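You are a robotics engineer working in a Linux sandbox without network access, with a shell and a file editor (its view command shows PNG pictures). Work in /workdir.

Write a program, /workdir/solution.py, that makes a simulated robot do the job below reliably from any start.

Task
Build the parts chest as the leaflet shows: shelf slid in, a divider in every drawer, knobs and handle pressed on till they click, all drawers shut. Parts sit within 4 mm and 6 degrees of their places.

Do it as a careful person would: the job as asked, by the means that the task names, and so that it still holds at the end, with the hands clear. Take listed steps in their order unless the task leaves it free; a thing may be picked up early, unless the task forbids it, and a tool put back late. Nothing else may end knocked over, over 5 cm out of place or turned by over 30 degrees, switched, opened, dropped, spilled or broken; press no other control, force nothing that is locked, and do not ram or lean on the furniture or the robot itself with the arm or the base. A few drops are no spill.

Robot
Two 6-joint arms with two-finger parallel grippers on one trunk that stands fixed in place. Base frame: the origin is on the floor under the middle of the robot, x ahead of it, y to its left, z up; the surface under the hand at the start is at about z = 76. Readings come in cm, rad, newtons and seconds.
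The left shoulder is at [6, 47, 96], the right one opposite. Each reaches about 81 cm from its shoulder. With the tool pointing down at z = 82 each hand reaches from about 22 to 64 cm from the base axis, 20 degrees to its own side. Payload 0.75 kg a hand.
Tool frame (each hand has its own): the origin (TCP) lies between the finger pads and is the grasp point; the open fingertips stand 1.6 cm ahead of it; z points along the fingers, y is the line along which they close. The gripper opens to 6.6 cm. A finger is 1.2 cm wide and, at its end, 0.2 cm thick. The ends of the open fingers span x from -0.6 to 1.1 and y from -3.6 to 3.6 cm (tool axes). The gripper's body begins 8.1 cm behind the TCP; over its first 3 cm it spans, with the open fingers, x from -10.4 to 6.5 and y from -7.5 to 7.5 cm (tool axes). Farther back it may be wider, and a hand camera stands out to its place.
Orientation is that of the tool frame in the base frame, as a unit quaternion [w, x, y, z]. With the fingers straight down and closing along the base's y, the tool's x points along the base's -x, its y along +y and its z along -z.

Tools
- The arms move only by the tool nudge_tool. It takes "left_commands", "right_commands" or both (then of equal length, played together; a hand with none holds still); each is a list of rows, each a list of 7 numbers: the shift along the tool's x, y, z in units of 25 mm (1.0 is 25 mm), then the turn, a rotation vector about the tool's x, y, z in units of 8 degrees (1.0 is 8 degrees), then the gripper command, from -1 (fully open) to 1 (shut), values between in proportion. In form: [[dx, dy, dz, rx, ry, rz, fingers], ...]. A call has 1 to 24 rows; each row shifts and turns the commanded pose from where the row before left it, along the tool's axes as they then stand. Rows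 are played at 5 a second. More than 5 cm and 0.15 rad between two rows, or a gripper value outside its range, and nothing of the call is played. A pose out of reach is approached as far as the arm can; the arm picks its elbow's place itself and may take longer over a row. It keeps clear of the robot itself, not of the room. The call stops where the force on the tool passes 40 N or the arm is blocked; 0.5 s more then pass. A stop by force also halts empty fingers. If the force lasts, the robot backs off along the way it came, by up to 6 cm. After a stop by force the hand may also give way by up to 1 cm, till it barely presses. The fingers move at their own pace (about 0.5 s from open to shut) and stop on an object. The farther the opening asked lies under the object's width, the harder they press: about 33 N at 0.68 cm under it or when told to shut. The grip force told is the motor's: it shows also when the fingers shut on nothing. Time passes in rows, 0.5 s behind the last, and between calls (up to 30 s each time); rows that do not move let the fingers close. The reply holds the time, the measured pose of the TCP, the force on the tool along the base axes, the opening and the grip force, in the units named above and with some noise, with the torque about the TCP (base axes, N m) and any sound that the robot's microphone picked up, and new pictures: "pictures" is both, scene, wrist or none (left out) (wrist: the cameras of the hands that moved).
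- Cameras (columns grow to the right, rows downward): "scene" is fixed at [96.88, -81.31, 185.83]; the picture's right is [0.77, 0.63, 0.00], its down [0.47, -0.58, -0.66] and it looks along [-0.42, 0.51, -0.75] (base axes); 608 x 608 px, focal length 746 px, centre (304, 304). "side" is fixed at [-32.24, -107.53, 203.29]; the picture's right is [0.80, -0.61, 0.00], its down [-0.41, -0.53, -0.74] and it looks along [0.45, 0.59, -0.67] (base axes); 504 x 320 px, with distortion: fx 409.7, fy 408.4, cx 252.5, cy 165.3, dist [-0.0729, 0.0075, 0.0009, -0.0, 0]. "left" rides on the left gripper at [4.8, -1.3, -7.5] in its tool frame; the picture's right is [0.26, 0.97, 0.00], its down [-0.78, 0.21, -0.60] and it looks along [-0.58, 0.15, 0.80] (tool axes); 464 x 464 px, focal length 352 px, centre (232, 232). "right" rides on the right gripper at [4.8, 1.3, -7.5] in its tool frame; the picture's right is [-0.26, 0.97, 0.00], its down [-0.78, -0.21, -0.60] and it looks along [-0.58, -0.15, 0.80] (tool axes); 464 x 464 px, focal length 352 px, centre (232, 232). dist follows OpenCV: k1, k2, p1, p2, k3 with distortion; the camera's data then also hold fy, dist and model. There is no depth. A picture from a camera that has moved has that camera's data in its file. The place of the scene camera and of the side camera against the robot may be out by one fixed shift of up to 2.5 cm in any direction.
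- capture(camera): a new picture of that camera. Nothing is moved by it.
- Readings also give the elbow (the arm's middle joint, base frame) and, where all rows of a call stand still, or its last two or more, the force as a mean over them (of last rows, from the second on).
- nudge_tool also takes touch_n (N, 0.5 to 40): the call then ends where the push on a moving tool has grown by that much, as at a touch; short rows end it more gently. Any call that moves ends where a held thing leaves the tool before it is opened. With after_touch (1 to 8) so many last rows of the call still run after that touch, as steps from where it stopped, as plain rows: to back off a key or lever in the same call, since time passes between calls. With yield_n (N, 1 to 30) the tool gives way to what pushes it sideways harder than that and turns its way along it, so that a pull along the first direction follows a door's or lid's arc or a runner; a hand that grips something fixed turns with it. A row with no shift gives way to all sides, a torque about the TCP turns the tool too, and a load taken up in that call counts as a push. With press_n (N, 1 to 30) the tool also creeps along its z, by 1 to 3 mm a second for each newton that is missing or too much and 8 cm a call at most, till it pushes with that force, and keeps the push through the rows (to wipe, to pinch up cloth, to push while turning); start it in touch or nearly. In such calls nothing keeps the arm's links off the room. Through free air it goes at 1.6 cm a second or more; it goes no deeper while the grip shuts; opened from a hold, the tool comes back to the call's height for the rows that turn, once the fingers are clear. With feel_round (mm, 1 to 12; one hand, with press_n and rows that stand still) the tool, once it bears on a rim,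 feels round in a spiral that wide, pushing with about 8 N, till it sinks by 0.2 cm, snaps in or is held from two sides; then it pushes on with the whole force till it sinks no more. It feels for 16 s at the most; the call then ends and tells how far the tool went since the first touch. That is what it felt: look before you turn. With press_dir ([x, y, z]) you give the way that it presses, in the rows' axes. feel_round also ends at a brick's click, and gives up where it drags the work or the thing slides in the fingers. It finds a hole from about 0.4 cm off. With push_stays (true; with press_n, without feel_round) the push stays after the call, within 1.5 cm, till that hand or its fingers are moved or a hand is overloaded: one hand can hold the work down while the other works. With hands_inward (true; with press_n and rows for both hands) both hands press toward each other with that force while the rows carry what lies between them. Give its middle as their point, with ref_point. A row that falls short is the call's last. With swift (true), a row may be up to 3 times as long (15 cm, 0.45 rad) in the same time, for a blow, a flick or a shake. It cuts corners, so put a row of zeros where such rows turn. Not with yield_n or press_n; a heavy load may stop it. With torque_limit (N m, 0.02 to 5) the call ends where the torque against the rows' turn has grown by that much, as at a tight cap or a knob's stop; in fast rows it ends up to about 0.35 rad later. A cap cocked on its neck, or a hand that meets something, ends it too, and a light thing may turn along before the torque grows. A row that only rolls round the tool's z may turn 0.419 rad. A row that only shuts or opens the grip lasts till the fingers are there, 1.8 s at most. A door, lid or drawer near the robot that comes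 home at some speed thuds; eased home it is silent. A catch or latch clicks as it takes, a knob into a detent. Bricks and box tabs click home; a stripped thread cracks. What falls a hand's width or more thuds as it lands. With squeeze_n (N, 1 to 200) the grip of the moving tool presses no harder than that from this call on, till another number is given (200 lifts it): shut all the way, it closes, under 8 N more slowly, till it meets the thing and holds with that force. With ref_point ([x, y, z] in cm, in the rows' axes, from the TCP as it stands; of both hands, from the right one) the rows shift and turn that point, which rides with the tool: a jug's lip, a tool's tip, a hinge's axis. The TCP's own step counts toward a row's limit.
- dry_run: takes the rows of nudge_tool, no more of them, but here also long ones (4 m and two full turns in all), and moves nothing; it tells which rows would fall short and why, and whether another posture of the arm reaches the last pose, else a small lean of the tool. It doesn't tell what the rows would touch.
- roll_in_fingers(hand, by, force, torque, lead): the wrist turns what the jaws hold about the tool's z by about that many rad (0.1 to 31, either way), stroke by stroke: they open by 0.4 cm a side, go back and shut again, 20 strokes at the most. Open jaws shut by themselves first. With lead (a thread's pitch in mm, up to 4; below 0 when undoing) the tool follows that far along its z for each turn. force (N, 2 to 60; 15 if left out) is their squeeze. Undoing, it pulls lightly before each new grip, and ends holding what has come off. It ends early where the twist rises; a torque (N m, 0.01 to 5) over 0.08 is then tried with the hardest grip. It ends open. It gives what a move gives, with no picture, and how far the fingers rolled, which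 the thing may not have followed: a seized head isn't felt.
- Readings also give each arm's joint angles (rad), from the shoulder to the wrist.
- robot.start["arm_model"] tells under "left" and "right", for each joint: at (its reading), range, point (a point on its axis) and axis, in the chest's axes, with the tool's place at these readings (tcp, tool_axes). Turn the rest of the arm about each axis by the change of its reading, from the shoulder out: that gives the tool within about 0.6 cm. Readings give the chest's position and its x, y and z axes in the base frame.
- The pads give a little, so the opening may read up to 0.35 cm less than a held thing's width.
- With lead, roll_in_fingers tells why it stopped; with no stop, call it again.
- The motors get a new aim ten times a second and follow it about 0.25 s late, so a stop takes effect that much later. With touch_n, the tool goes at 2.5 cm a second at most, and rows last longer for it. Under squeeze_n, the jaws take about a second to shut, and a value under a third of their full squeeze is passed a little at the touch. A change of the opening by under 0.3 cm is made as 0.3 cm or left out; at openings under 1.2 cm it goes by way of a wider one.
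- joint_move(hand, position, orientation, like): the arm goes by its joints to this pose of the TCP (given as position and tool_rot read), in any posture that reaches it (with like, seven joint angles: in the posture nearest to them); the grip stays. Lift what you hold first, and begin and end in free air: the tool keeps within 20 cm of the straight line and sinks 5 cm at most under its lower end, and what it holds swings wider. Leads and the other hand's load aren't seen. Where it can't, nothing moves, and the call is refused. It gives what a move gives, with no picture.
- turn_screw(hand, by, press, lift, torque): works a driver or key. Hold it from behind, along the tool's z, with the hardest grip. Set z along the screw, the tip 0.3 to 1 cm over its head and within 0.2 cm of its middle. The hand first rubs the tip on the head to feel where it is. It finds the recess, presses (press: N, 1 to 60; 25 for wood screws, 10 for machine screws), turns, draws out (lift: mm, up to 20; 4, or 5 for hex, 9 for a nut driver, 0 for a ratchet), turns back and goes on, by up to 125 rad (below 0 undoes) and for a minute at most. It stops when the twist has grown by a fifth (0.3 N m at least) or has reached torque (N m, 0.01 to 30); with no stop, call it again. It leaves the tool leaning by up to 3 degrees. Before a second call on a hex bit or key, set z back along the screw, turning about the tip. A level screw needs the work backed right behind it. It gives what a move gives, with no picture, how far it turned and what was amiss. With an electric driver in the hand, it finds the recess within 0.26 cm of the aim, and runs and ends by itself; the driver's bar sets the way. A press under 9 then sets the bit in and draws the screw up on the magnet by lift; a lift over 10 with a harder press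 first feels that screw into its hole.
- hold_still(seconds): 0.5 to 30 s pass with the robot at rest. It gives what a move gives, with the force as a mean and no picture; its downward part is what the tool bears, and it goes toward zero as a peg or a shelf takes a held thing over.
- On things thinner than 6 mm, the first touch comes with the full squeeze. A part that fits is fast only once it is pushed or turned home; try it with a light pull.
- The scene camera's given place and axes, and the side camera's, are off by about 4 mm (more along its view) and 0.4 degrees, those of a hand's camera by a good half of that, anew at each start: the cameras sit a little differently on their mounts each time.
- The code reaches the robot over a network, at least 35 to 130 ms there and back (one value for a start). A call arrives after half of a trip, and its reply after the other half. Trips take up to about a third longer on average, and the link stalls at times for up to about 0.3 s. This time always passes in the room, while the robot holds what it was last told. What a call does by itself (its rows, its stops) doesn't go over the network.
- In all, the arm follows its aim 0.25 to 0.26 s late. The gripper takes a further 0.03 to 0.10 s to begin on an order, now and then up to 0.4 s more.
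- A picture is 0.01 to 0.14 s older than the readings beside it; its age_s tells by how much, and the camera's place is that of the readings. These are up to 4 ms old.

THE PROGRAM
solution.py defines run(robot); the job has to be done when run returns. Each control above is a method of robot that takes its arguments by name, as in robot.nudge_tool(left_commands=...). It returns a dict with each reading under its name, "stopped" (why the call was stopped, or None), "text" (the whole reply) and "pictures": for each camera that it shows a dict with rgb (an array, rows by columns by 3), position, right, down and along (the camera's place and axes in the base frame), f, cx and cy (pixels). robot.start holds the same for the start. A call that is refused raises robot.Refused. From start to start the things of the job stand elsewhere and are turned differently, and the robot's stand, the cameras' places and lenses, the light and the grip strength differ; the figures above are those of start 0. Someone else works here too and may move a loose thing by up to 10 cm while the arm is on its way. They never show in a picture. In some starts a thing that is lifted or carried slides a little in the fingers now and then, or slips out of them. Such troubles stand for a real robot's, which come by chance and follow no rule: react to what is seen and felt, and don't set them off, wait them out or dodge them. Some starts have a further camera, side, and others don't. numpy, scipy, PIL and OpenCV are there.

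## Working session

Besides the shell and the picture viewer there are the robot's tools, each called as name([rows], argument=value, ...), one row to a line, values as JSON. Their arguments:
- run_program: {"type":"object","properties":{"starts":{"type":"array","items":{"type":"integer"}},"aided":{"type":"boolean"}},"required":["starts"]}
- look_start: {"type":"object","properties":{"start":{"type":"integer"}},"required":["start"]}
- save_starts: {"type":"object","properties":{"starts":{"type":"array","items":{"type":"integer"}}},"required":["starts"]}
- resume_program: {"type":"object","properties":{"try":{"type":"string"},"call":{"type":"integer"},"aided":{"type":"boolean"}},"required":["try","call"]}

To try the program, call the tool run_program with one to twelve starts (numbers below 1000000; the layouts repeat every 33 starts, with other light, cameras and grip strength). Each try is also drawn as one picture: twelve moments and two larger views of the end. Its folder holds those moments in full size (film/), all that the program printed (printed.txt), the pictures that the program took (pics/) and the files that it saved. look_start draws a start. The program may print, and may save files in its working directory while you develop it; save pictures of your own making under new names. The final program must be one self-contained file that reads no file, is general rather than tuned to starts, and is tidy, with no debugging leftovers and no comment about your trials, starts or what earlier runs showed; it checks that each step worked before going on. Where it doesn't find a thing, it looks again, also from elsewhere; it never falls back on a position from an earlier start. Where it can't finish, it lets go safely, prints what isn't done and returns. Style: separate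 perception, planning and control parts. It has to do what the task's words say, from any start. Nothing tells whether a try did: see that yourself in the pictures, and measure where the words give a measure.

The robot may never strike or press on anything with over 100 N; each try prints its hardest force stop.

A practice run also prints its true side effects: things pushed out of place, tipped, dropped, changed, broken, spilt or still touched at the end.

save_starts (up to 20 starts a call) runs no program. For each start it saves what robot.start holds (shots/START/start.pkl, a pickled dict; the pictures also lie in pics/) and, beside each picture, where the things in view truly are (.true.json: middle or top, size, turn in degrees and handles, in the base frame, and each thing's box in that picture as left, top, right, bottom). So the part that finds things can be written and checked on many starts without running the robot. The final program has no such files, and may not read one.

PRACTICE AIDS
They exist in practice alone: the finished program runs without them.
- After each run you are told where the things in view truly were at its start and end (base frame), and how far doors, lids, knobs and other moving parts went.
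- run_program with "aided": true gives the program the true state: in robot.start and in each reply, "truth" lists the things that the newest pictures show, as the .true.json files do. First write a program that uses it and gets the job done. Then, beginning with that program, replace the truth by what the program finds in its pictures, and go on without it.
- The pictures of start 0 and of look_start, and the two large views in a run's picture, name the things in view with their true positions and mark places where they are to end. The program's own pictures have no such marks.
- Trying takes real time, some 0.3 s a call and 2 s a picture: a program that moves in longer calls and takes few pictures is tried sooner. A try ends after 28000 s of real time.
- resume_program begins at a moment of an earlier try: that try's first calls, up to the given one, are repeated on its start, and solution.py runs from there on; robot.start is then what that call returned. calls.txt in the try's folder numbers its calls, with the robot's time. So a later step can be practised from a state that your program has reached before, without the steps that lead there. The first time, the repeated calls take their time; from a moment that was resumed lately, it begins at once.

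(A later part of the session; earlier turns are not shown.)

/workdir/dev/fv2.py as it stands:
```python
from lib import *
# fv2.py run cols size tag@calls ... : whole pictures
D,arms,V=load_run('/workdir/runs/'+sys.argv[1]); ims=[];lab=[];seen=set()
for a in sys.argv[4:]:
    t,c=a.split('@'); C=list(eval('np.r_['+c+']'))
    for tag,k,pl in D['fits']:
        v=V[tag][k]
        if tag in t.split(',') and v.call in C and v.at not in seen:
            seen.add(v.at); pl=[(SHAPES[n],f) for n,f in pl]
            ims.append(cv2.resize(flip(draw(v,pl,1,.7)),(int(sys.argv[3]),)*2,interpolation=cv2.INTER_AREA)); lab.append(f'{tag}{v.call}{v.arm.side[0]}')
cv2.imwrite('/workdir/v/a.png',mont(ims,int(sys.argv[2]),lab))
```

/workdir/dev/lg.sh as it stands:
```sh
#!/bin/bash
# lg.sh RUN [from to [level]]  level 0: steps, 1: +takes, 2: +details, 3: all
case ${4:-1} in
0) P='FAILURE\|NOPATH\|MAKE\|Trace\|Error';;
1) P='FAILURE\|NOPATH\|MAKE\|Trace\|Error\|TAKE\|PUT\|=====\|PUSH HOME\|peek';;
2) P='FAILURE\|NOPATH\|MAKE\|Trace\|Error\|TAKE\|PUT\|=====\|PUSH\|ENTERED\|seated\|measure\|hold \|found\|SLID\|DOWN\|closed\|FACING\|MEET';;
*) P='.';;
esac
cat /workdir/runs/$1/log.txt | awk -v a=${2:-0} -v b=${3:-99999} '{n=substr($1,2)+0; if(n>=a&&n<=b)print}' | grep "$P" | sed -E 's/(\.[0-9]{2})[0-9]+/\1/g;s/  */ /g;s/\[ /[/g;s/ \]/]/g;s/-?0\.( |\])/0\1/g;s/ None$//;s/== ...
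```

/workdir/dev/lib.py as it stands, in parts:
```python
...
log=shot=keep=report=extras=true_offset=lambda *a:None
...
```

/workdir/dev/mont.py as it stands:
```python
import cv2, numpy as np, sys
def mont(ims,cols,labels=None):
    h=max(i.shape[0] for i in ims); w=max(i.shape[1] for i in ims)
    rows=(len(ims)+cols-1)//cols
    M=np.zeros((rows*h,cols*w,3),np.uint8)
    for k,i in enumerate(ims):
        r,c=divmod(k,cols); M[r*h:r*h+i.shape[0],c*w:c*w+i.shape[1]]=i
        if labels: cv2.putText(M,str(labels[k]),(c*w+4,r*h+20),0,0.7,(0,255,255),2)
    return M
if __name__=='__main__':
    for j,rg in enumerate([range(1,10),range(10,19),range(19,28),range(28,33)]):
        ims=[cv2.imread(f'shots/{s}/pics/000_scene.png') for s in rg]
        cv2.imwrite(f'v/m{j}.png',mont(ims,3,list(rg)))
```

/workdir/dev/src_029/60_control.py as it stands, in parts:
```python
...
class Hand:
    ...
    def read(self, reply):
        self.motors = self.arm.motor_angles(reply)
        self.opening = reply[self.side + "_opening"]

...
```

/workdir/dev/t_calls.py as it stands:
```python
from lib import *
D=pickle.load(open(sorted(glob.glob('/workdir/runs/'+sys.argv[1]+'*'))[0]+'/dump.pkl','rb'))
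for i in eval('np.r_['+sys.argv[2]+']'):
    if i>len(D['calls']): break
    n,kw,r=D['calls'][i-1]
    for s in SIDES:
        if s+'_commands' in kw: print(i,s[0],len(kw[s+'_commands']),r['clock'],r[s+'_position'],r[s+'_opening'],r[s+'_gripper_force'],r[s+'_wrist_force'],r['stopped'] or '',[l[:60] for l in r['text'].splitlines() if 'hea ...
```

View /workdir/v/a.png

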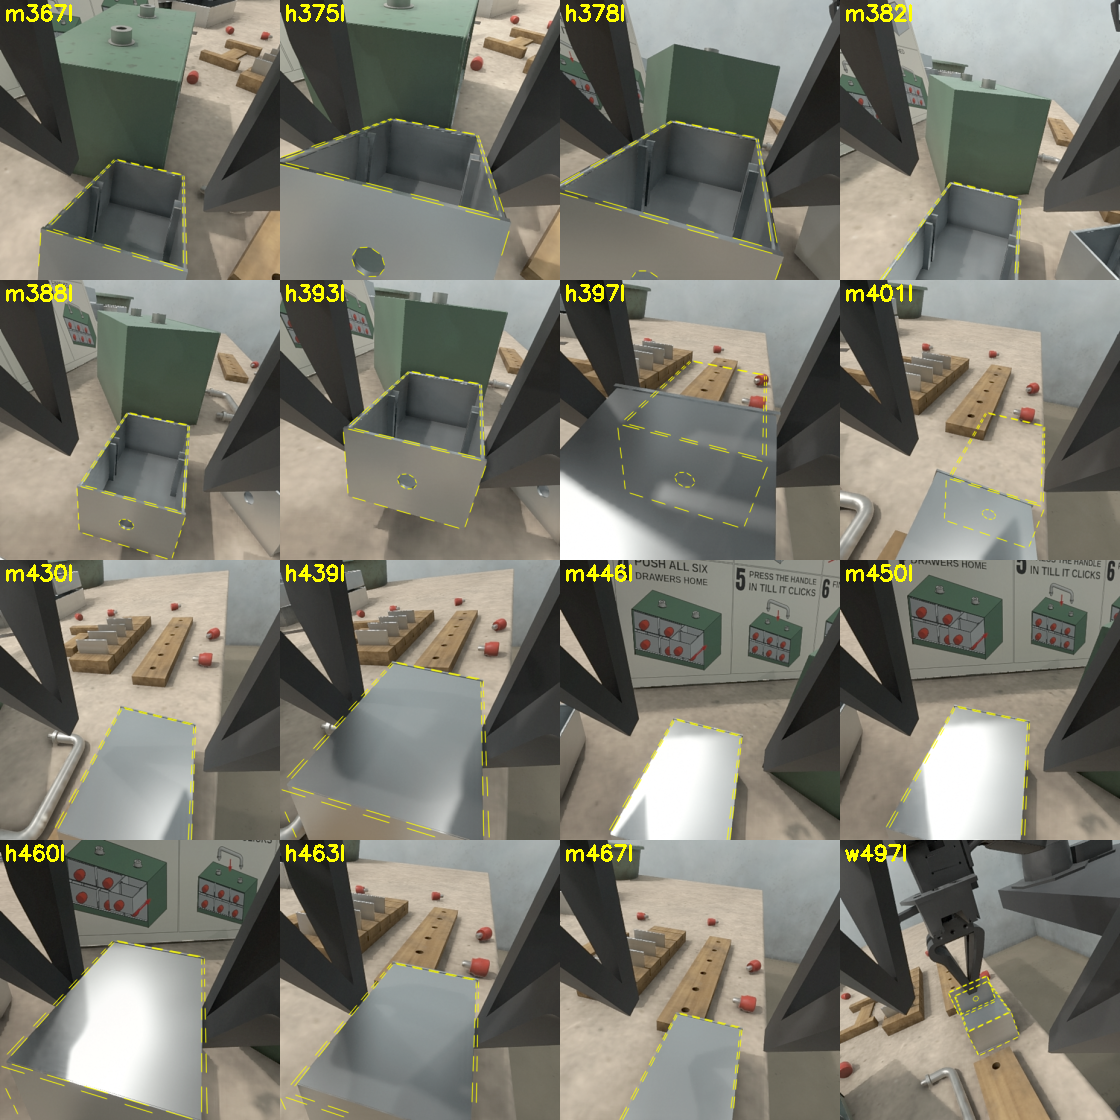

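```bash
cd /workdir/dev; W=170 ./lg.sh 029_start200 1290 1715 2 | grep -v "confirm\|closed\|measure drawer" | head -75
```

```text
1295 ENTERED 0.21 of 1.1 [0.42 0.06]
1311 ENTERED 1.12 of 1.1 [-0.08 0.03]
1313 SLID [-2.56 0.04 -0.28] -2.69
1316 = pushing a drawer home cpu125 w1574
1316 PUSH HOME drawer left 0 36 0.0 1.38
1318 measure case [59.31 -1.53 75.96 -52.64 0.32] [0.22 0.03 -0.09 0.01 -0.06 1.11] 0.93 149
1318 seated drawer [-2.83 0.01 0.07 -0.01 0 -1.36] 0.88 99 [-2.65 0.07 0.04]
1323 PUSH HOME drawer left 0 36 0.0 1.43
1324 measure case [59.45 -1.66 75.98 -51.65 0.16] [0.18 0.03 -0.07 0.14 0.1 0.99] 0.95 146
1324 seated drawer [-0.14 -0.05 0.07 0 0 0.05] 0.85 69 [0.11 0.04 0.04]
1324 = fitting a drawer cpu126 w1582
1324 TAKE drawer left [-2.6 0 1.4] 0 25 0.0 [44.18 41.97 76. 88.34 0]
1332 hold drawer [0.14 0.02 -0.06 0.15 -0.06 0.04] 0.81 129 5
1351 ENTERED 0.4 of 1.1 [0.16 0.11]
1366 ENTERED 0.39 of 1.1 [0.22 0.09]
1379 ENTERED 0.49 of 1.1 [0.09 0.08]
1394 ENTERED 0.36 of 1.1 [0.32 0.09]
1413 ENTERED 0.97 of 1.1 [-0.43 0.32]
1413 FAILURE the left hand cannot reach [58.6 1.1 80.3] fit_drawer>slide_in>move>bear>rows_along>joints_for cpu135 w1688
1415 PUT drawer [56.25 22. 76. -60 0]
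1418 hold drawer [-0.03 -0.01 -0.13 -0.65 1.25 0.07] 0.89 126 1
1445 = fitting a drawer cpu137 w1743
1445 TAKE drawer left [-2.6 0 1.4] 0 42 0.0 [42.21 56.21 76. 88.51 0]
1456 hold drawer [-0.01 0.07 0.02 0.46 0.1 0.55] 0.82 121 3
1477 ENTERED 0.25 of 1.1 [0.26 0.11]
1490 ENTERED 0.15 of 1.1 [0.28 0.09]
1505 ENTERED 0.16 of 1.1 [0.5 0.1]
1523 ENTERED 0.15 of 1.1 [0.74 0.12]
1540 ENTERED 0.99 of 1.1 [-0.19 0.13]
1540 FAILURE the left hand cannot reach [60.6 -0.7 80.2] fit_drawer>slide_in>move>bear>rows_along>joints_for cpu149 w1851
1542 PUT drawer [62.25 28. 76. -60 0]
1546 hold drawer [0 -0.02 -0.04 -0.2 0.31 -0.05] 0.84 103 4
1573 = fitting a drawer cpu152 w1906
1573 TAKE case right [0 -4. 10.19] 90.0 35 0.0 [62.09 -6.54 76.03 -74.81 0.12]
1574 measure case [62.04 -6.51 75.95 -74.9 0.03] [-0.04 -0.05 -0.08 -0.02 0.11 -0.08] 0.96 54
1579 measure case [62.1 -6.48 75.94 -74.79 0.06] [-0.01 0.06 -0.1 0 0.13 0.11] 0.96 50
1591 PUT case [54.25 2. 76. -30 0]
1592 FAILURE stopped in row 3 (right hand): the held thing left the tool; the commanded pose is now the measured one fit_drawer>open_up>shift>carry>put>travel_and_look>tr
1616 found case [53.44 -8.48 76. -61.9 0] [-0.38 -9.17 -8.42 -0.99 -0.3 13.75]
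1618 = pushing a shelf home cpu155 w1962
1618 PUSH HOME shelf left 0 36 0.0 1.65
1619 measure case [53.77 -9.42 76.14 -61.78 0.12] [0.99 -0.15 0.14 0.07 0.1 0.12] 0.68 105
1619 seated shelf [-1.36 0.02 -0.02 0 0 -0.24] 0.64 54 [-0.72 0.02 -0.08]
1627 PUSH HOME shelf left 0 36 0.0 2.00
1628 measure case [53.72 -9.58 76.16 -61.37 0.05] [0.11 -0.12 0.16 0.03 -0.04 0.41] 0.59 98
1628 seated shelf [-0.52 -0.03 0.03 0 0 0.24] 0.67 65 [-0.1 -0.09 0.02]
1635 PUSH HOME shelf left 0 36 0.0 2.04
1636 measure case [54.01 -9.83 76.39 -60.27 1.79] [0.36 0.13 0.39 -1.78 0.21 1.1] 0.92 100
1636 seated shelf [0.07 0.03 0.02 0 -0.03 0.88] 0.83 62 [0.04 -0.05 0.02]
1636 = pushing a drawer home cpu157 w1976
1636 PUSH HOME drawer left 0 36 0.0 1.80
1637 measure case [53.99 -9.78 76.5 -61.17 2.06] [-0.05 0.02 0.5 -2.06 0.1 -0.91] 0.93 120
1637 seated drawer [-0.33 -0.11 0.07 0 -0.03 0.76] 0.84 74 [-0.1 -0.14 0.24]
1642 PUSH HOME drawer left 0 36 0.0 1.77
1643 measure case [54.16 -9.99 76.5 -59.68 1.82] [0.27 0.04 0.5 -1.82 0.1 1.49] 0.9 140
1643 seated drawer [-0.15 0.03 0.08 0 0 0.12] 0.82 69 [0.02 0.02 0.24]
1643 = fitting a drawer cpu158 w1983
1643 TAKE drawer left [-2.6 0 1.4] 0 42 0.0 [52.18 48.11 76. 88.78 0]
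1654 hold drawer [-0.1 -0.09 0 -0.36 0.34 -1.05] 0.83 121 2
1672 ENTERED 0.26 of 1.1 [0.12 0.09]
1682 ENTERED 1.36 of 1.1 [0.08 0.06]
1684 SLID [-2.4 -0.1 0.1] -2.68
1687 = pushing a drawer home cpu164 w2044
1687 PUSH HOME drawer left 0 36 0.0 2.96
1689 measure case [54.59 -11.09 76.43 -65. 3.02] [0.05 0.03 -0.05 0.04 -0.4 0.39] 0.94 154
1689 seated drawer [-2.37 0.05 0.1 -0.02 0.08 -1.47] 0.87 85 [-2.24 0.05 -0.05]
1696 PUSH HOME drawer left 0 36 0.0 2.96
1697 measure case [54.72 -11.31 76.45 -65.67 3.] [0.26 0.02 -0.03 0.04 -0.3 -0.69] 0.91 163
1697 seated drawer [-0.19 -0.02 0.13 -0.01 0.07 -1.41] 0.89 71 [0.08 0.07 -0.06]
1697 = fitting a drawer cpu164 w2050
1697 MAKE WAY handle
1697 TAKE handle right [1.75 4. 0.26] 180 -25.0 0.0 [45.34 -13.82 76.62 -103.23 93.5]
1701 measure handle [45.27 -14.11 76.63 -101.25 93.51] [0.03 0 0.3 1.94 -0.01 -0.12] 0.87 39
1704 measure handle [45.29 -14.13 76.63 -101.87 93.52] [0.01 -0.02 0.01 -0.15 -0.02 0.04] 0.83 32
1710 hold handle [-0.76 0.11 -0.3 -0.34 1.95 1.27] 0.87 23 1
```

```bash
cd /workdir/dev; W=150 ./lg.sh 029_start200 1325 1545 3 | grep "SIGHT\|ENTERED\|steer" | cut -c1-130; python3 fv2.py 029_start200 4 280 o@1295,1311,1341,1351,1366,1379,1394,1413,1477,1490,1523,1540
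```

```text
1339 SIGHT drawer lead [-10.12 0.04 0.69] rot [-0.36 0.89 -0.45] ERR [-0.11 0.03 0.21]
1346 steer [-0.1 -0.01 -0.17]
1347 SIGHT drawer lead [-9.7 0.01 0.07] rot [-0.08 -0.41 0.86] ERR [-0.23 -0.1 0.1]
1349 steer [0.06 -0.03 0.01]
1351 SIGHT drawer lead [-8.21 0.2 0.03] rot [0.03 -0.14 3.51] ERR [0.14 -0.17 -0.02]
1351 ENTERED 0.4 of 1.1 [0.16 0.11]
1353 SIGHT drawer lead [-9.8 0.39 -0.3] rot [0.01 -0.2 -0.08] ERR [-0.05 0.2 -0.06]
1358 steer [0.04 -0.01 0.04]
1359 SIGHT drawer lead [-9.36 -0.11 0.38] rot [-0.27 -0.1 0.31] ERR [0.04 0.04 0.03]
1364 steer [-0.01 -0.03 0.04]
1366 SIGHT drawer lead [-8.22 0.26 0.01] rot [0.18 0.14 2.77] ERR [0.17 -0.12 -0.02]
1366 ENTERED 0.39 of 1.1 [0.22 0.09]
1368 SIGHT drawer lead [-9.78 0.31 -0.24] rot [-0.24 0.03 0.46] ERR [0.11 -0.12 -0.08]
1372 steer [-0.02 -0.02 0]
1373 SIGHT drawer lead [-9.46 0.06 0.3] rot [-0.19 -0.01 0.15] ERR [0.09 -0.13 -0.04]
1377 steer [0 -0.06 -0.01]
1379 SIGHT drawer lead [-8.12 0.13 0] rot [-0.03 -0.31 2.02] ERR [0.07 -0.01 -0.06]
1379 ENTERED 0.49 of 1.1 [0.09 0.08]
1381 SIGHT drawer lead [-9.96 0.05 -0.31] rot [-0.31 0.08 -0.01] ERR [-0.05 0 -0.04]
1385 steer [0.09 -0.02 -0.03]
1386 SIGHT drawer lead [-9.42 0.25 0.3] rot [-0.03 0.12 -0.11] ERR [-0.11 -0.03 -0.03]
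1392 steer [0.16 -0.04 0.2]
1394 SIGHT drawer lead [-8.25 0.36 0.01] rot [0.07 -0.14 3.55] ERR [0.07 -0.1 -0.04]
1394 ENTERED 0.36 of 1.1 [0.32 0.09]
1396 SIGHT drawer lead [-9.82 0.32 -0.33] rot [0.26 -0.24 -0.02] ERR [0.14 -0.17 0.02]
1403 steer [0.03 0.03 -0.02]
1404 SIGHT drawer lead [-9.49 -0.07 0.24] rot [0.27 0.32 0.06] ERR [0 -0.2 -0.08]
1411 steer [-0.03 -0.02 -0.11]
1413 SIGHT drawer lead [-7.64 -0.39 0.24] rot [-0.33 -1.14 -0.98] ERR [0.02 -0.19 0.11]
1413 ENTERED 0.97 of 1.1 [-0.43 0.32]
1464 SIGHT drawer lead [-10.84 -0.08 -0.78] rot [0.36 7.32 -0.59] ERR [-0.28 -0.13 0]
1468 steer [0.01 0 -0.02]
1469 SIGHT drawer lead [-9.46 0.04 0.29] rot [-0.24 0.22 -0.05] ERR [-0.25 -0.15 -0.03]
1475 steer [-0.05 -0.15 -0.09]
1477 SIGHT drawer lead [-8.36 0.3 0.03] rot [-0.08 0.1 4.28] ERR [-0.05 -0.3 0]
1477 ENTERED 0.25 of 1.1 [0.26 0.11]
1479 SIGHT drawer lead [-9.78 0.42 0.05] rot [-0.43 -0.5 0.75] ERR [-0.13 -0.31 -0.02]
1481 steer [0.01 0.06 0.01]
1482 SIGHT drawer lead [-9.29 0.22 0.72] rot [0.46 -1.38 0.07] ERR [-0.13 -0.28 0.08]
1488 steer [0.01 0.08 0.04]
1490 SIGHT drawer lead [-8.46 0.32 0.01] rot [0.02 0.88 3.27] ERR [-0.17 -0.19 -0.06]
1490 ENTERED 0.15 of 1.1 [0.28 0.09]
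1492 SIGHT drawer lead [-9.96 0.58 -0.17] rot [-0.32 -0.19 0.61] ERR [-0.09 -0.24 -0.02]
1495 steer [-0.05 -0.04 -0.04]
1496 SIGHT drawer lead [-9.51 0.05 0.3] rot [-0.43 0.06 0.01] ERR [-0.09 -0.23 -0.04]
1503 steer [0.08 -0.17 0.04]
1505 SIGHT drawer lead [-8.45 0.54 0.02] rot [0.04 0.14 3.54] ERR [-0.09 -0.23 -0.01]
1505 ENTERED 0.16 of 1.1 [0.5 0.1]
1507 SIGHT drawer lead [-9.77 0.88 0.14] rot [0.06 -0.25 1.03] ERR [-0.13 -0.23 -0.01]
1514 steer [0.07 0.05 0.17]
1515 SIGHT drawer lead [-9.42 0.26 0.39] rot [0 0.13 -0.3] ERR [-0.12 -0.22 -0.04]
1521 steer [-0.02 -0.07 -0.12]
1523 SIGHT drawer lead [-8.46 0.78 0.04] rot [0.01 0.02 2.91] ERR [-0.14 -0.1 0]
1523 ENTERED 0.15 of 1.1 [0.74 0.12]
1525 SIGHT drawer lead [-10.06 1.12 -0.11] rot [0.03 -0.2 0.66] ERR [-0.13 -0.14 -0.07]
1532 steer [-0.06 -0.07 -0.12]
1533 SIGHT drawer lead [-9.47 -0.26 0.19] rot [-0.07 0.18 0.17] ERR [-0.12 -0.18 -0.04]
1538 steer [-0.01 0.01 0.05]
1540 SIGHT drawer lead [-7.62 -0.15 0.05] rot [-0.4 -0.08 -0.55] ERR [-0.17 -0.12 0]
1540 ENTERED 0.99 of 1.1 [-0.19 0.13]
```

View /workdir/v/a.png

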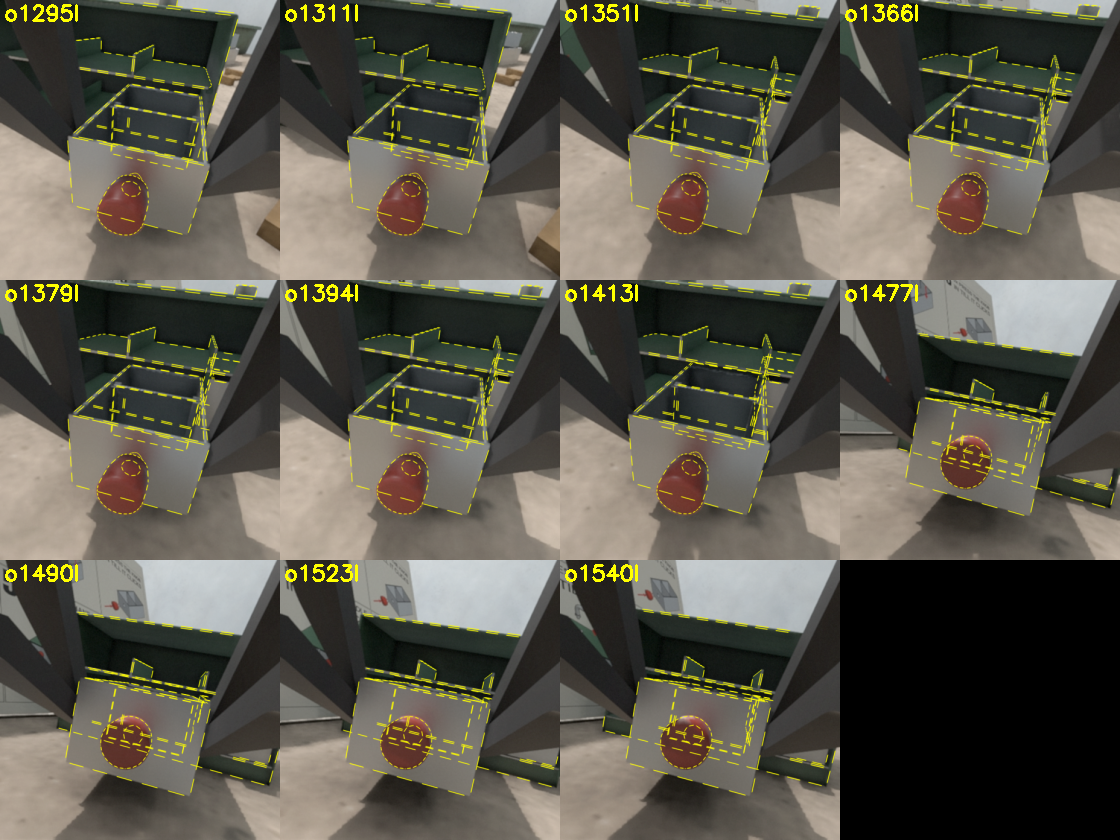

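```bash
cd /workdir/dev; cat t_entry.py; cat > t_de.py <<'E'
from lib import *
import re
num=lambda s:[float(x) for x in re.findall(r'-?\d+\.?\d*(?:e-?\d+)?',s)]
rows=[]
for d in sorted(sum([glob.glob(f'/workdir/runs/{r}_start*') for r in sys.argv[1:]],[])):
    L=open(d+'/log.txt').read().splitlines(); S=[]; bay=0; att=0; out=[]; pitch=0; cur=''; cases=[]
    for l in L:
        if 'TAKE drawer' in l: pitch=num(l.split(']')[2])[1]; att=0
        if 'measure case' in l and bay: cases.append(num(l.split('measure case')[1])[:4])
        if 'SIGHT drawer' in l: S.append(num(l.split('lead')[1]))
        if 'ENTERED' in l and S and ('of 1.1' in l or 'of 0.85' in l):
            v=num(l.split('ENTERED')[1]); ok=v[0]>.5*v[1] and np.hypot(v[2],v[3])<.5
            pre=S[-2]; post=S[-1]
            rows.append((bay,att,ok,pitch,pre[7] if len(pre)>8 else np.nan,pre[8] if len(pre)>8 else np.nan,v[0],post[5],v[2],v[3])); att+=1
            cur+='+' if ok else '-'
        if 'SLID' in l and S: bay+=1; cur+=' '
    print(d[-12:],cur, np.round(np.array(cases[-1])-cases[0],1)[[0,1,3]] if cases else '', np.round(cases[0],0)[[0,1,3]] if cases else '')
R=np.array(rows,float)
for b in range(6):
    r=R[(R[:,0]==b)&(R[:,1]==0)]
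    if len(r): print('bay',b,'n',len(r),'ok',r[:,2].mean().round(2),'ERRy ok %.2f±%.2f'%(np.nanmean(r[r[:,2]>0,4]),np.nanstd(r[r[:,2]>0,4])),'fails (erry,errz,depth,yaw)',*[x[4:8].round(2).tolist() for x in r[r[:,2]==0]])
E
python3 t_de.py 027 028 029
```

```text
import glob,re,numpy as np,collections,pickle,sys
np.set_printoptions(precision=2,suppress=True,linewidth=200)
num=lambda s:np.array(s.split(),float)
DITHER = [(0, 0), (0, 0), (0, 0), (1, 0), (-1, 0), (0, 1), (0, -1)]
R=[]
for d in sorted(sum([glob.glob(f'../runs/{p}_start*') for p in sys.argv[1:]],[])):
    L=open(d+'/log.txt').read().splitlines(); on=False; k=0; D=pickle.load(open(d+'/dump.pkl','rb'))['calls']
    for l in L:
        c=int(l[1:l.index(']')]) if l.startswith('[') else 0
        if '=====' in l: on='fitting a drawer' in l; a=0; S=[]
        if not on: continue
        if 'SIGHT drawer' in l:
            m=re.search(r'lead \[([^\]]*)\] rot \[([^\]]*)\] ERR \[([^\]]*)\]',l); S.append([num(x) for x in m.groups()] if m else None)
        if '] steer [' in l: st=num(re.search(r'steer \[([^\]]*)\]',l)[1])
        if 'ENTERED' in l:
            m=re.search(r'ENTERED (\S+) of (\S+)',l); ok=float(m[1])>.5*float(m[2])
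            T=D[c-1][2].get('truth') or []; T=T['things'] if isinstance(T,dict) else T
            cs=[t for t in T if 'case' in t['name']]; sh=[t for t in T if 'shelf' in t['name']]
            if cs and sh and S[-1] and S[-2]:
                yaw=np.radians(cs[0]['yaw']+90); dv=np.subtract(sh[0]['centre'],cs[0]['centre']); s=np.array([dv[0]*np.cos(yaw)+dv[1]*np.sin(yaw),dv[1]*np.cos(yaw)-dv[0]*np.sin(yaw)])*np.sign(np.cos(yaw))
                aim=np.array([0,*(.2*np.array(DITHER[a]))])+(0,0,.24 if k>2 else .3)
                R.append((d[-3:],k,a,ok,*(aim+st-S[-2][2])[1:],float(m[1])-S[-1][2][0],*(S[-1][0]-S[-1][2])[1:],*s,*S[-2][2],*S[-2][1]))
            a+=1
        if 'SLID' in l: k+=1
A=np.array([r[1:] for r in R],float)
print('bay ok n | pre y z | depth y z | shelf x y | ERR xyz | rot')
for k in range(6):
    for ok in (1,0):
        B=A[(A[:,0]==k)&(A[:,2]==ok)]
        if len(B): print(k,ok,len(B),B[:,3:].mean(0),'sd',B[:,3:5].std(0))
pickle.dump(R,open('/tmp/entry.pkl','wb'))
027_start133 + + --+     [  4.   -3.3 -10.1] [ 53.  -2. -30.]
027_start137   
027_start139 + + +     [ 0.9  0.1 -0.4] [43. 10. 16.]
027_start144 -+ -+ +     [ 3.1 -2.1 -1.5] [ 57.  -2. -25.]
027_start148 +  [ 0.1 -0.1  0.8] [ 56.  -2. -29.]
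027_start150   
027_start151 -+ + +     [ 0.5  0.  -2.8] [52.  8.  2.]
027_start153   
027_start154 + + +     [ 1.  -0.2 -1.1] [45.  4.  8.]
027_start156 + + +     [ 1.9 -1.2  0.5] [ 54.  -2. -30.]
028_start157 + + ---+ + -+ +  [ 3.3 -1.9 -9. ] [ 52.  -0. -15.]
028_start158 + + --+ + + -+  [ 2.2 -1.9 -9.5] [ 48.   2. -13.]
028_start159 -+ + + + + +  [-0.1 -0.5 -6.2] [ 51.  -9. -44.]
028_start160 + + + --+ + +  [ 3.4 -1.3  5.2] [ 56.  -2. -29.]
028_start161 --+ + --+ + -+ +  [ 2.8 -1.2 -2.9] [ 54.   4. -13.]
028_start163 + + -+ -+ ---+ ---+  [ 3.6 -0.4 -3.4] [63. 18.  1.]
028_start164 + + + -+ + +  [ 1.1 -0.5  2.7] [ 54.   2. -16.]
028_start166 -------+ + -+ + --+ -+  [ 0.8 -0.1  0.9] [48.  6. 14.]
028_start170 + -+ --+ + + --+  [  4.4  -2.5 -10.9] [ 52.   2. -15.]
028_start181 + + + -+ + -+  [ 0.5 -0.   0.1] [51.  6.  2.]
028_start183 + + -+ + + +  [ 1.7 -0.7 -4.8] [ 54.   4. -14.]
028_start186 + + + -+ ---+ --+  [ 3.6 -2.2  5.4] [ 57.  -2. -28.]
029_start198 + + + -+ + ---+  [ 1.1  0.2 -2.8] [52. 12. 14.]
029_start199 ----+ --------++ + + + ---+  [-8.4  7.2 65.7] [ 59.  -1. -53.]
029_start200 ----+ ---------+-+  [ -4.6  -9.8 -13. ] [ 59.  -2. -53.]
029_start201 + + + + + -+  [ 0.7  0.  -1.9] [55.  8.  1.]
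029_start202 + + + + + -+  [0.3 0.4 1. ] [52.  6.  1.]
029_start203 ----+ ----+-+ + + --+ +  [-3.1 -1.1 19.3] [ 58.  -4. -51.]
029_start204 + + + + -+ -+  [ 1.  -0.1 -2.8] [52.  6. -0.]
029_start205 + + + -+ + +  [ 0.8  0.2 -0.5] [45.  6. 23.]
029_start206   
029_start214 + + + + + -+  [ 0.4 -0.2 -1.1] [52.  6.  0.]
029_start225 + + ----+ + + +  [  2.3  -3.6 -15. ] [ 51.  -8. -45.]
029_start229   
bay 0 n 30 ok 0.73 ERRy ok -0.06±0.07 fails (erry,errz,depth,yaw) [-0.03, -0.09, 0.15, -3.74] [0.1, -0.02, 0.01, -3.2] [0.01, 0.19, -0.11, -3.22] [-0.11, -0.07, 0.17, -2.17] [0.05, 0.07, -0.11, -1.52] [0.02, 0.03, 0.07, -2.23] [-0.05, 0.01, 0.09, -1.53] [0.11, -0.03, 0.0, -2.76]
bay 1 n 32 ok 0.75 ERRy ok -0.04±0.10 fails (erry,errz,depth,yaw) [-0.08, -0.09, -0.09, 0.42] [-0.23, -0.07, 0.35, 1.33] [-0.09, 0.09, 0.34, 2.67] [-0.1, 0.1, 0.4, 3.51] [-0.15, -0.03, 0.25, 4.28] [-0.07, 0.03, 0.26, 5.1] [-0.01, 0.07, 0.21, 3.95] [-0.05, -0.06, 0.29, 2.31]
bay 2 n 27 ok 0.67 ERRy ok -0.05±0.11 fails (erry,errz,depth,yaw) [0.07, 0.08, -0.08, 2.35] [-0.1, -0.05, 0.21, 1.61] [-0.12, 0.01, -0.28, 2.09] [-0.05, -0.2, 0.22, 2.59] [-0.04, 0.08, -0.22, 1.65] [-0.07, 0.21, 0.53, -0.2] [0.0, -0.06, -0.32, 2.86] [0.0, -0.0, 0.2, 1.08] [0.1, 0.07, 0.44, 2.48]
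bay 3 n 21 ok 0.67 ERRy ok 0.04±0.10 fails (erry,errz,depth,yaw) [0.15, 0.02, 0.13, -1.35] [-0.13, 0.06, 0.07, -1.65] [0.1, 0.05, -0.09, -1.66] [0.07, 0.02, -0.05, -2.41] [-0.21, -0.04, 0.07, -1.0] [0.02, 0.11, 0.12, -0.09] [-0.06, 0.12, 0.17, -0.24]
bay 4 n 21 ok 0.67 ERRy ok -0.01±0.09 fails (erry,errz,depth,yaw) [0.04, 0.1, 0.3, -0.71] [0.1, 0.05, 0.3, -1.34] [0.14, 0.07, 0.17, -0.68] [-0.1, 0.12, 0.29, 0.52] [0.04, 0.02, 0.16, 0.19] [0.13, 0.04, 0.22, -1.71] [-0.16, 0.14, 0.27, 0.51]
bay 5 n 21 ok 0.43 ERRy ok -0.07±0.08 fails (erry,errz,depth,yaw) [-0.17, 0.02, 0.04, 1.1] [-0.01, 0.02, 0.15, 0.38] [-0.06, 0.11, 0.02, 0.06] [0.07, 0.11, 0.15, 1.03] [-0.1, 0.0, 0.16, 0.33] [0.03, -0.05, 0.26, 0.93] [-0.07, 0.06, 0.26, -0.59] [-0.1, 0.04, 0.26, 0.56] [-0.04, 0.08, 0.22, 0.48] [-0.12, 0.12, 0.21, 0.28] [-0.08, 0.03, 0.15, -0.64] [-0.07, 0.01, 0.21, 0.6]
```

```bash
cd /workdir/dev; W=170 ./lg.sh 029_start203 1640 1775 3 | grep -v "confirm\|sighting\|trust" | cut -c1-170 | head -60; cat e10.py | head -40
```

```text
1641 SIGHT drawer lead [-2.67 -0.12 0.15] rot [-0.52 0.35 -0.8] ERR [-0.1 -0.08 0.08]
1641 SLID [-2.67 -0.12 0.15] -2.65
1644 = pushing a drawer home cpu162 w2018
1644 PUSH HOME drawer left 0 36 0.0 0.71
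1645 measure case [54.85 -5.11 76.04 -30.32 0.63] [0.08 -0.01 0.06 -0.02 -0.29 -0.03] 0.95 136
1645 seated drawer [-2.68 -0.03 0.15 -0.01 0 -0.68] 0.89 83 [-2.56 0.03 0.09]
1652 pushed [0.45 -0.23 0 0.07 0.59 -0.24]
1653 PUSH HOME drawer left 0 36 0.0 0.73
1654 measure case [54.9 -5.15 75.99 -30.54 0.46] [0.06 0 0.02 -0.14 -0.12 -0.22] 0.95 144
1654 seated drawer [-0.04 -0.02 0.13 0 0 -0.12] 0.88 69 [0 0 0.09]
1654 = fitting a drawer cpu162 w2027
1654 sag [3 2 9 3 1 -1] [-1 -6 20 23 -15 -10]
1654 TAKE drawer left [-2.6 0 1.4] 0 25 0.0 [45.54 17.86 76. -150.81 0]
1655 measure drawer [45.55 17.93 75.99 -150.74 0.15] [-0.05 -0.06 -0.01 0.09 0.12 0.07] 0.83 125
1658 measure drawer [45.58 17.95 76.02 -150.92 0.05] [-0.04 -0.01 0.02 -0.05 0.02 -0.18] 0.86 141
1659 at grip [-0.05 0.07 0.02 -0.3 -0.28 -0.25]
1660 closed 5.08
1664 hold drawer [0.11 -0.12 -0.01 -0.54 -0.07 -1.27] 0.86 126 3
1669 SIGHT drawer lead [-10.27 0.12 0.45] rot [0.46 -0.29 0.88] ERR [-0.17 -0.09 0.04]
1672 steer [0.04 0 0.03]
1673 SIGHT drawer lead [-9.18 -0.03 0.38] rot [0.15 -0.26 0.08] ERR [-0.16 -0.1 0.07]
1674 steer [-0.04 -0.01 -0.05]
1676 SIGHT drawer lead [-7.86 -0.1 0.43] rot [0.11 -0.2 0.37] ERR [-0.23 -0.18 0.02]
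1676 ENTERED 0.75 of 0.85 [-0.1 0.1]
1678 SIGHT drawer lead [-2.72 -0.14 0.16] rot [-0.15 -0.12 -0.73] ERR [-0.19 -0.08 0.06]
1678 SLID [-2.72 -0.14 0.16] -2.80
1681 = pushing a drawer home cpu166 w2068
1681 PUSH HOME drawer left 0 36 0.0 0.42
1683 measure case [54.95 -5.18 76.02 -30.61 0.32] [0.13 0.02 0.05 0.17 -0.26 0.87] 0.94 94
1683 seated drawer [-2.66 0.01 0.12 0 0 -0.78] 0.86 83 [-2.53 0 0.09]
1687 pushed [0.3 -0.06 0.02 -0.09 0.63 -0.14]
1688 PUSH HOME drawer left 0 36 0.0 0.29
1689 measure case [55.09 -5.25 75.98 -32.06 0.35] [0.16 0.01 0.02 0.04 -0.25 -1.45] 0.95 99
1689 seated drawer [-0.09 -0.02 0.15 0 0 0.07] 0.87 70 [-0.08 0.03 0.09]
1689 = fitting a handle cpu166 w2076
1689 sag [4 1 11 -8 -3 5] [-1 -6 20 23 -15 -10]
1689 TAKE handle right [1.75 4. 0.26] 180 -25.0 0.0 [41.76 -13.38 76.62 -93.41 93.5]
1691 measure handle [41.71 -13.47 76.6 -93.35 93.51] [-0.02 0.04 0.1 0.22 -0.01 0] 0.84 35
1696 measure handle [41.74 -13.61 76.6 -95.41 93.49] [-0.01 -0.03 0.14 -1.93 0.01 0.14] 0.82 29
1698 at grip [-0.1 -0.06 0.06 0.28 0.41 0]
1699 closed 0.73
1701 hold handle [-0.21 0.02 -0.21 0.44 4.6 -0.05] 0.88 28 1
1706 WATCH [-10.79 19.03 25.16]
1708 SIGHT handle lead [0.28 -0.09 3.25] rot [-1.91 -1.39 -1.49] ERR
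1709 SIGHT handle lead [0.2 -0.07 3.25] rot [-2.06 -3.75 -1.29] ERR
1716 steer [-0.04 -0.05 -0.13]
1717 SIGHT handle lead [-0.02 -0.11 1.34] rot [0.3 -1.91 0.15] ERR
1719 steer [-0.02 -0.01 -0.1]
1721 SIGHT handle lead [0.12 0.13 0.78] rot [-0.72 1.45 0.66] ERR
1721 ENTERED -0.08 of 0.5 [0.07 0.13 0.17 0.13]
1722 FEEL ['the right tool went since the first touch: [0.1, 0.05, -0.54]', 'stopped in row 2 (right hand): it sank and bears again, or is held from two sides; the comman
1723 SIGHT handle lead [0.12 0.04 0.26] rot [-1.58 1.47 0.58] ERR
1723 ENTERED 0.44 of 0.5 [0.08 0.04 0.16 0.04]
1724 PUSH 6 [52.18 -7.53 88.44] [1.1, 1.2, 7.0] []
1725 PUSH 13 [52.21 -7.54 88.34] [-2.6, -4.6, 16.7] []
1726 PUSH 0 [52.18 -7.49 88.48] [1.2, 1.3, 0.3] []
1728 = pushing a handle home cpu171 w2129
1728 PUSH HOME handle right 0 0 -35 2.33
1732 measure case [55.47 -5.12 75.85 -29.84 0.37] [0.21 0.2 0 -0.13 0.05 1.55] 0.85 22
1732 seated handle [-0.02 -0.04 -0.12 0 0.01 1.35] 0.51 62
def experiment(rig):
    b = Builder(rig); b.first_survey(); b.fit_handle()
```

```bash
cd /workdir/dev; W=170 ./lg.sh 029_start206 1255 1420 2 | grep -v "confirm" | head -40; python3 t_calls.py 029_start206 1276:1284
```

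```text
1256 hold drawer [-0.02 -0.03 0 0.03 0.33 0.14] 0.84 97 5
1256 PUT drawer [41.9 38. 76. 120 0]
1262 hold drawer [-0.02 -0.04 -0.05 -0.36 0.54 -0.43] 0.87 94 5
1266 measure drawer [42.03 37.94 76. 119.93 0.14] [-0.04 -0.01 0 -0.12 0.07 0.03] 0.91 107
1266 TAKE knob right [-0.62 0.15 -0.39] 120 25 0.0 [47.5 -2.92 76.8 -62.98 0]
1268 measure knob [47.44 -2.85 76.82 -63.24 0.05] [-0.09 -0.02 0.02 0 -0.05 -0.26] 1.0 42
1273 measure knob [47.46 -2.81 76.82 -63.79 0.01] [-0.03 0.03 0.02 0 -0.01 -0.55] 0.99 44
1276 closed 2.38
1279 hold knob [-0.02 -0.03 0.14 3.15 3.21 -1.13] 1.0 43 1
1279 PUT knob [47.9 -40 76.8 120 0]
1281 FAILURE stopped in row 7 (right hand): the held thing left the tool; the commanded pose is now the measured one fit_knob>shift>carry>put>travel_and_look>travel>go>fo
1315 = fitting a knob cpu127 w1572
1315 FAILURE no knob is found fit_knob>loose cpu127 w1572
1337 found knob [54.16 57.12 76.8 122.22 0] [-66.67 -22.38 -6.49 1.85 -3.77 -123.85]
1339 = fitting a knob cpu129 w1622
1339 MAKE ROOM for knob drawer
1339 TAKE drawer left [2.6 0 1.4] 180 25 0.0 [51.64 60.07 76. 119.41 0]
1340 measure drawer [51.73 59.99 75.78 119.17 0.17] [-0.11 -0.04 -0.22 0.17 0.04 -0.24] 0.95 111
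1343 measure drawer [51.66 60.11 75.86 118.86 0.31] [0.14 0 -0.14 0.15 0.27 -0.31] 0.91 103
1347 closed 5.09
1350 hold drawer [-0.19 0 -0.11 0.35 -0.09 1.02] 0.84 95 5
1350 PUT drawer [63.9 46. 76. -150 0]
1355 hold drawer [0 0.01 -0.01 0.02 0.31 -0.05] 0.86 98 5
1359 measure drawer [63.9 46.03 75.9 -150.29 0.19] [0.01 -0.01 -0.1 -0.02 0.19 -0.17] 0.86 103
1359 TAKE knob left [-1.36 0 -0.28] 180 40 0.0 [54.16 57.12 76.8 122.22 0]
1362 measure knob [54.25 57.55 76.79 118.61 0.03] [0.31 -0.31 -0.01 0 0.03 -3.61] 0.22 58
1362 FAILURE the knob is not where it was fit_knob>shift>carry>take>close_on>measure cpu134 w1665
1395 = fitting a knob cpu138 w1746
1395 TAKE drawer left [0 0 1.4] 180 0 0.0 [41.98 37.86 76. 120.16 0]
1396 measure drawer [41.98 37.78 76.06 120.16 0.27] [-0.06 0.04 0.06 0.01 0.27 0] 0.91 91
1399 measure drawer [41.96 37.78 76.06 120.38 0.18] [0.01 0.02 0.06 0.04 0.18 0.21] 0.92 80
1404 closed 5.09
1406 hold drawer [-0.09 0.05 -0.09 -0.19 -0.39 0.25] 0.75 85 5
1406 PUT drawer [43.9 42. 76. -150 0]
1409 hold drawer [0.03 0.04 0.12 0.95 0.64 -0.15] 0.73 84 4
1413 measure drawer [44.05 41.98 76. -150.08 0.06] [0.02 0 0 0.05 -0.03 -0.04] 0.91 80
1413 FAILURE no knob is found fit_knob>loose cpu140 w1767
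1276 r 1 2047.0 [47.58, -2.44, 78.32] 2.38 29.9 [-4.6, -5.3, 2.1]  
1277 r 3 2048.1 [47.52, -2.55, 79.83] 2.38 30.1 [2.3, 1.9, -4.0]  
1278 r 1 2048.9 [47.47, -2.56, 79.93] 2.38 30.0 [0.9, 0.4, -4.7]  
1279 r 1 2049.7 [47.48, -2.54, 79.97] 2.38 29.8 [0.9, 0.1, -4.1]  
1280 r 2 2050.8 [47.44, -2.47, 81.44] 2.38 30.7 [0.7, 0.4, -4.3]  
1281 r 24 2053.5 [47.69, -12.77, 81.9] 0.0 20.9 [-1.9, -1.2, -0.3] stopped in row 7 (right hand): the held thing left the tool; the commanded pose is now the measured one ['heard: thud, thud']
1282 r 1 2054.5 [47.73, -12.79, 81.92] 3.4 0.0 [-1.6, -1.4, 0.7]  
1283 r 3 2055.6 [48.08, -12.63, 84.41] 3.4 0.1 [0.1, 0.4, -3.6]  
```

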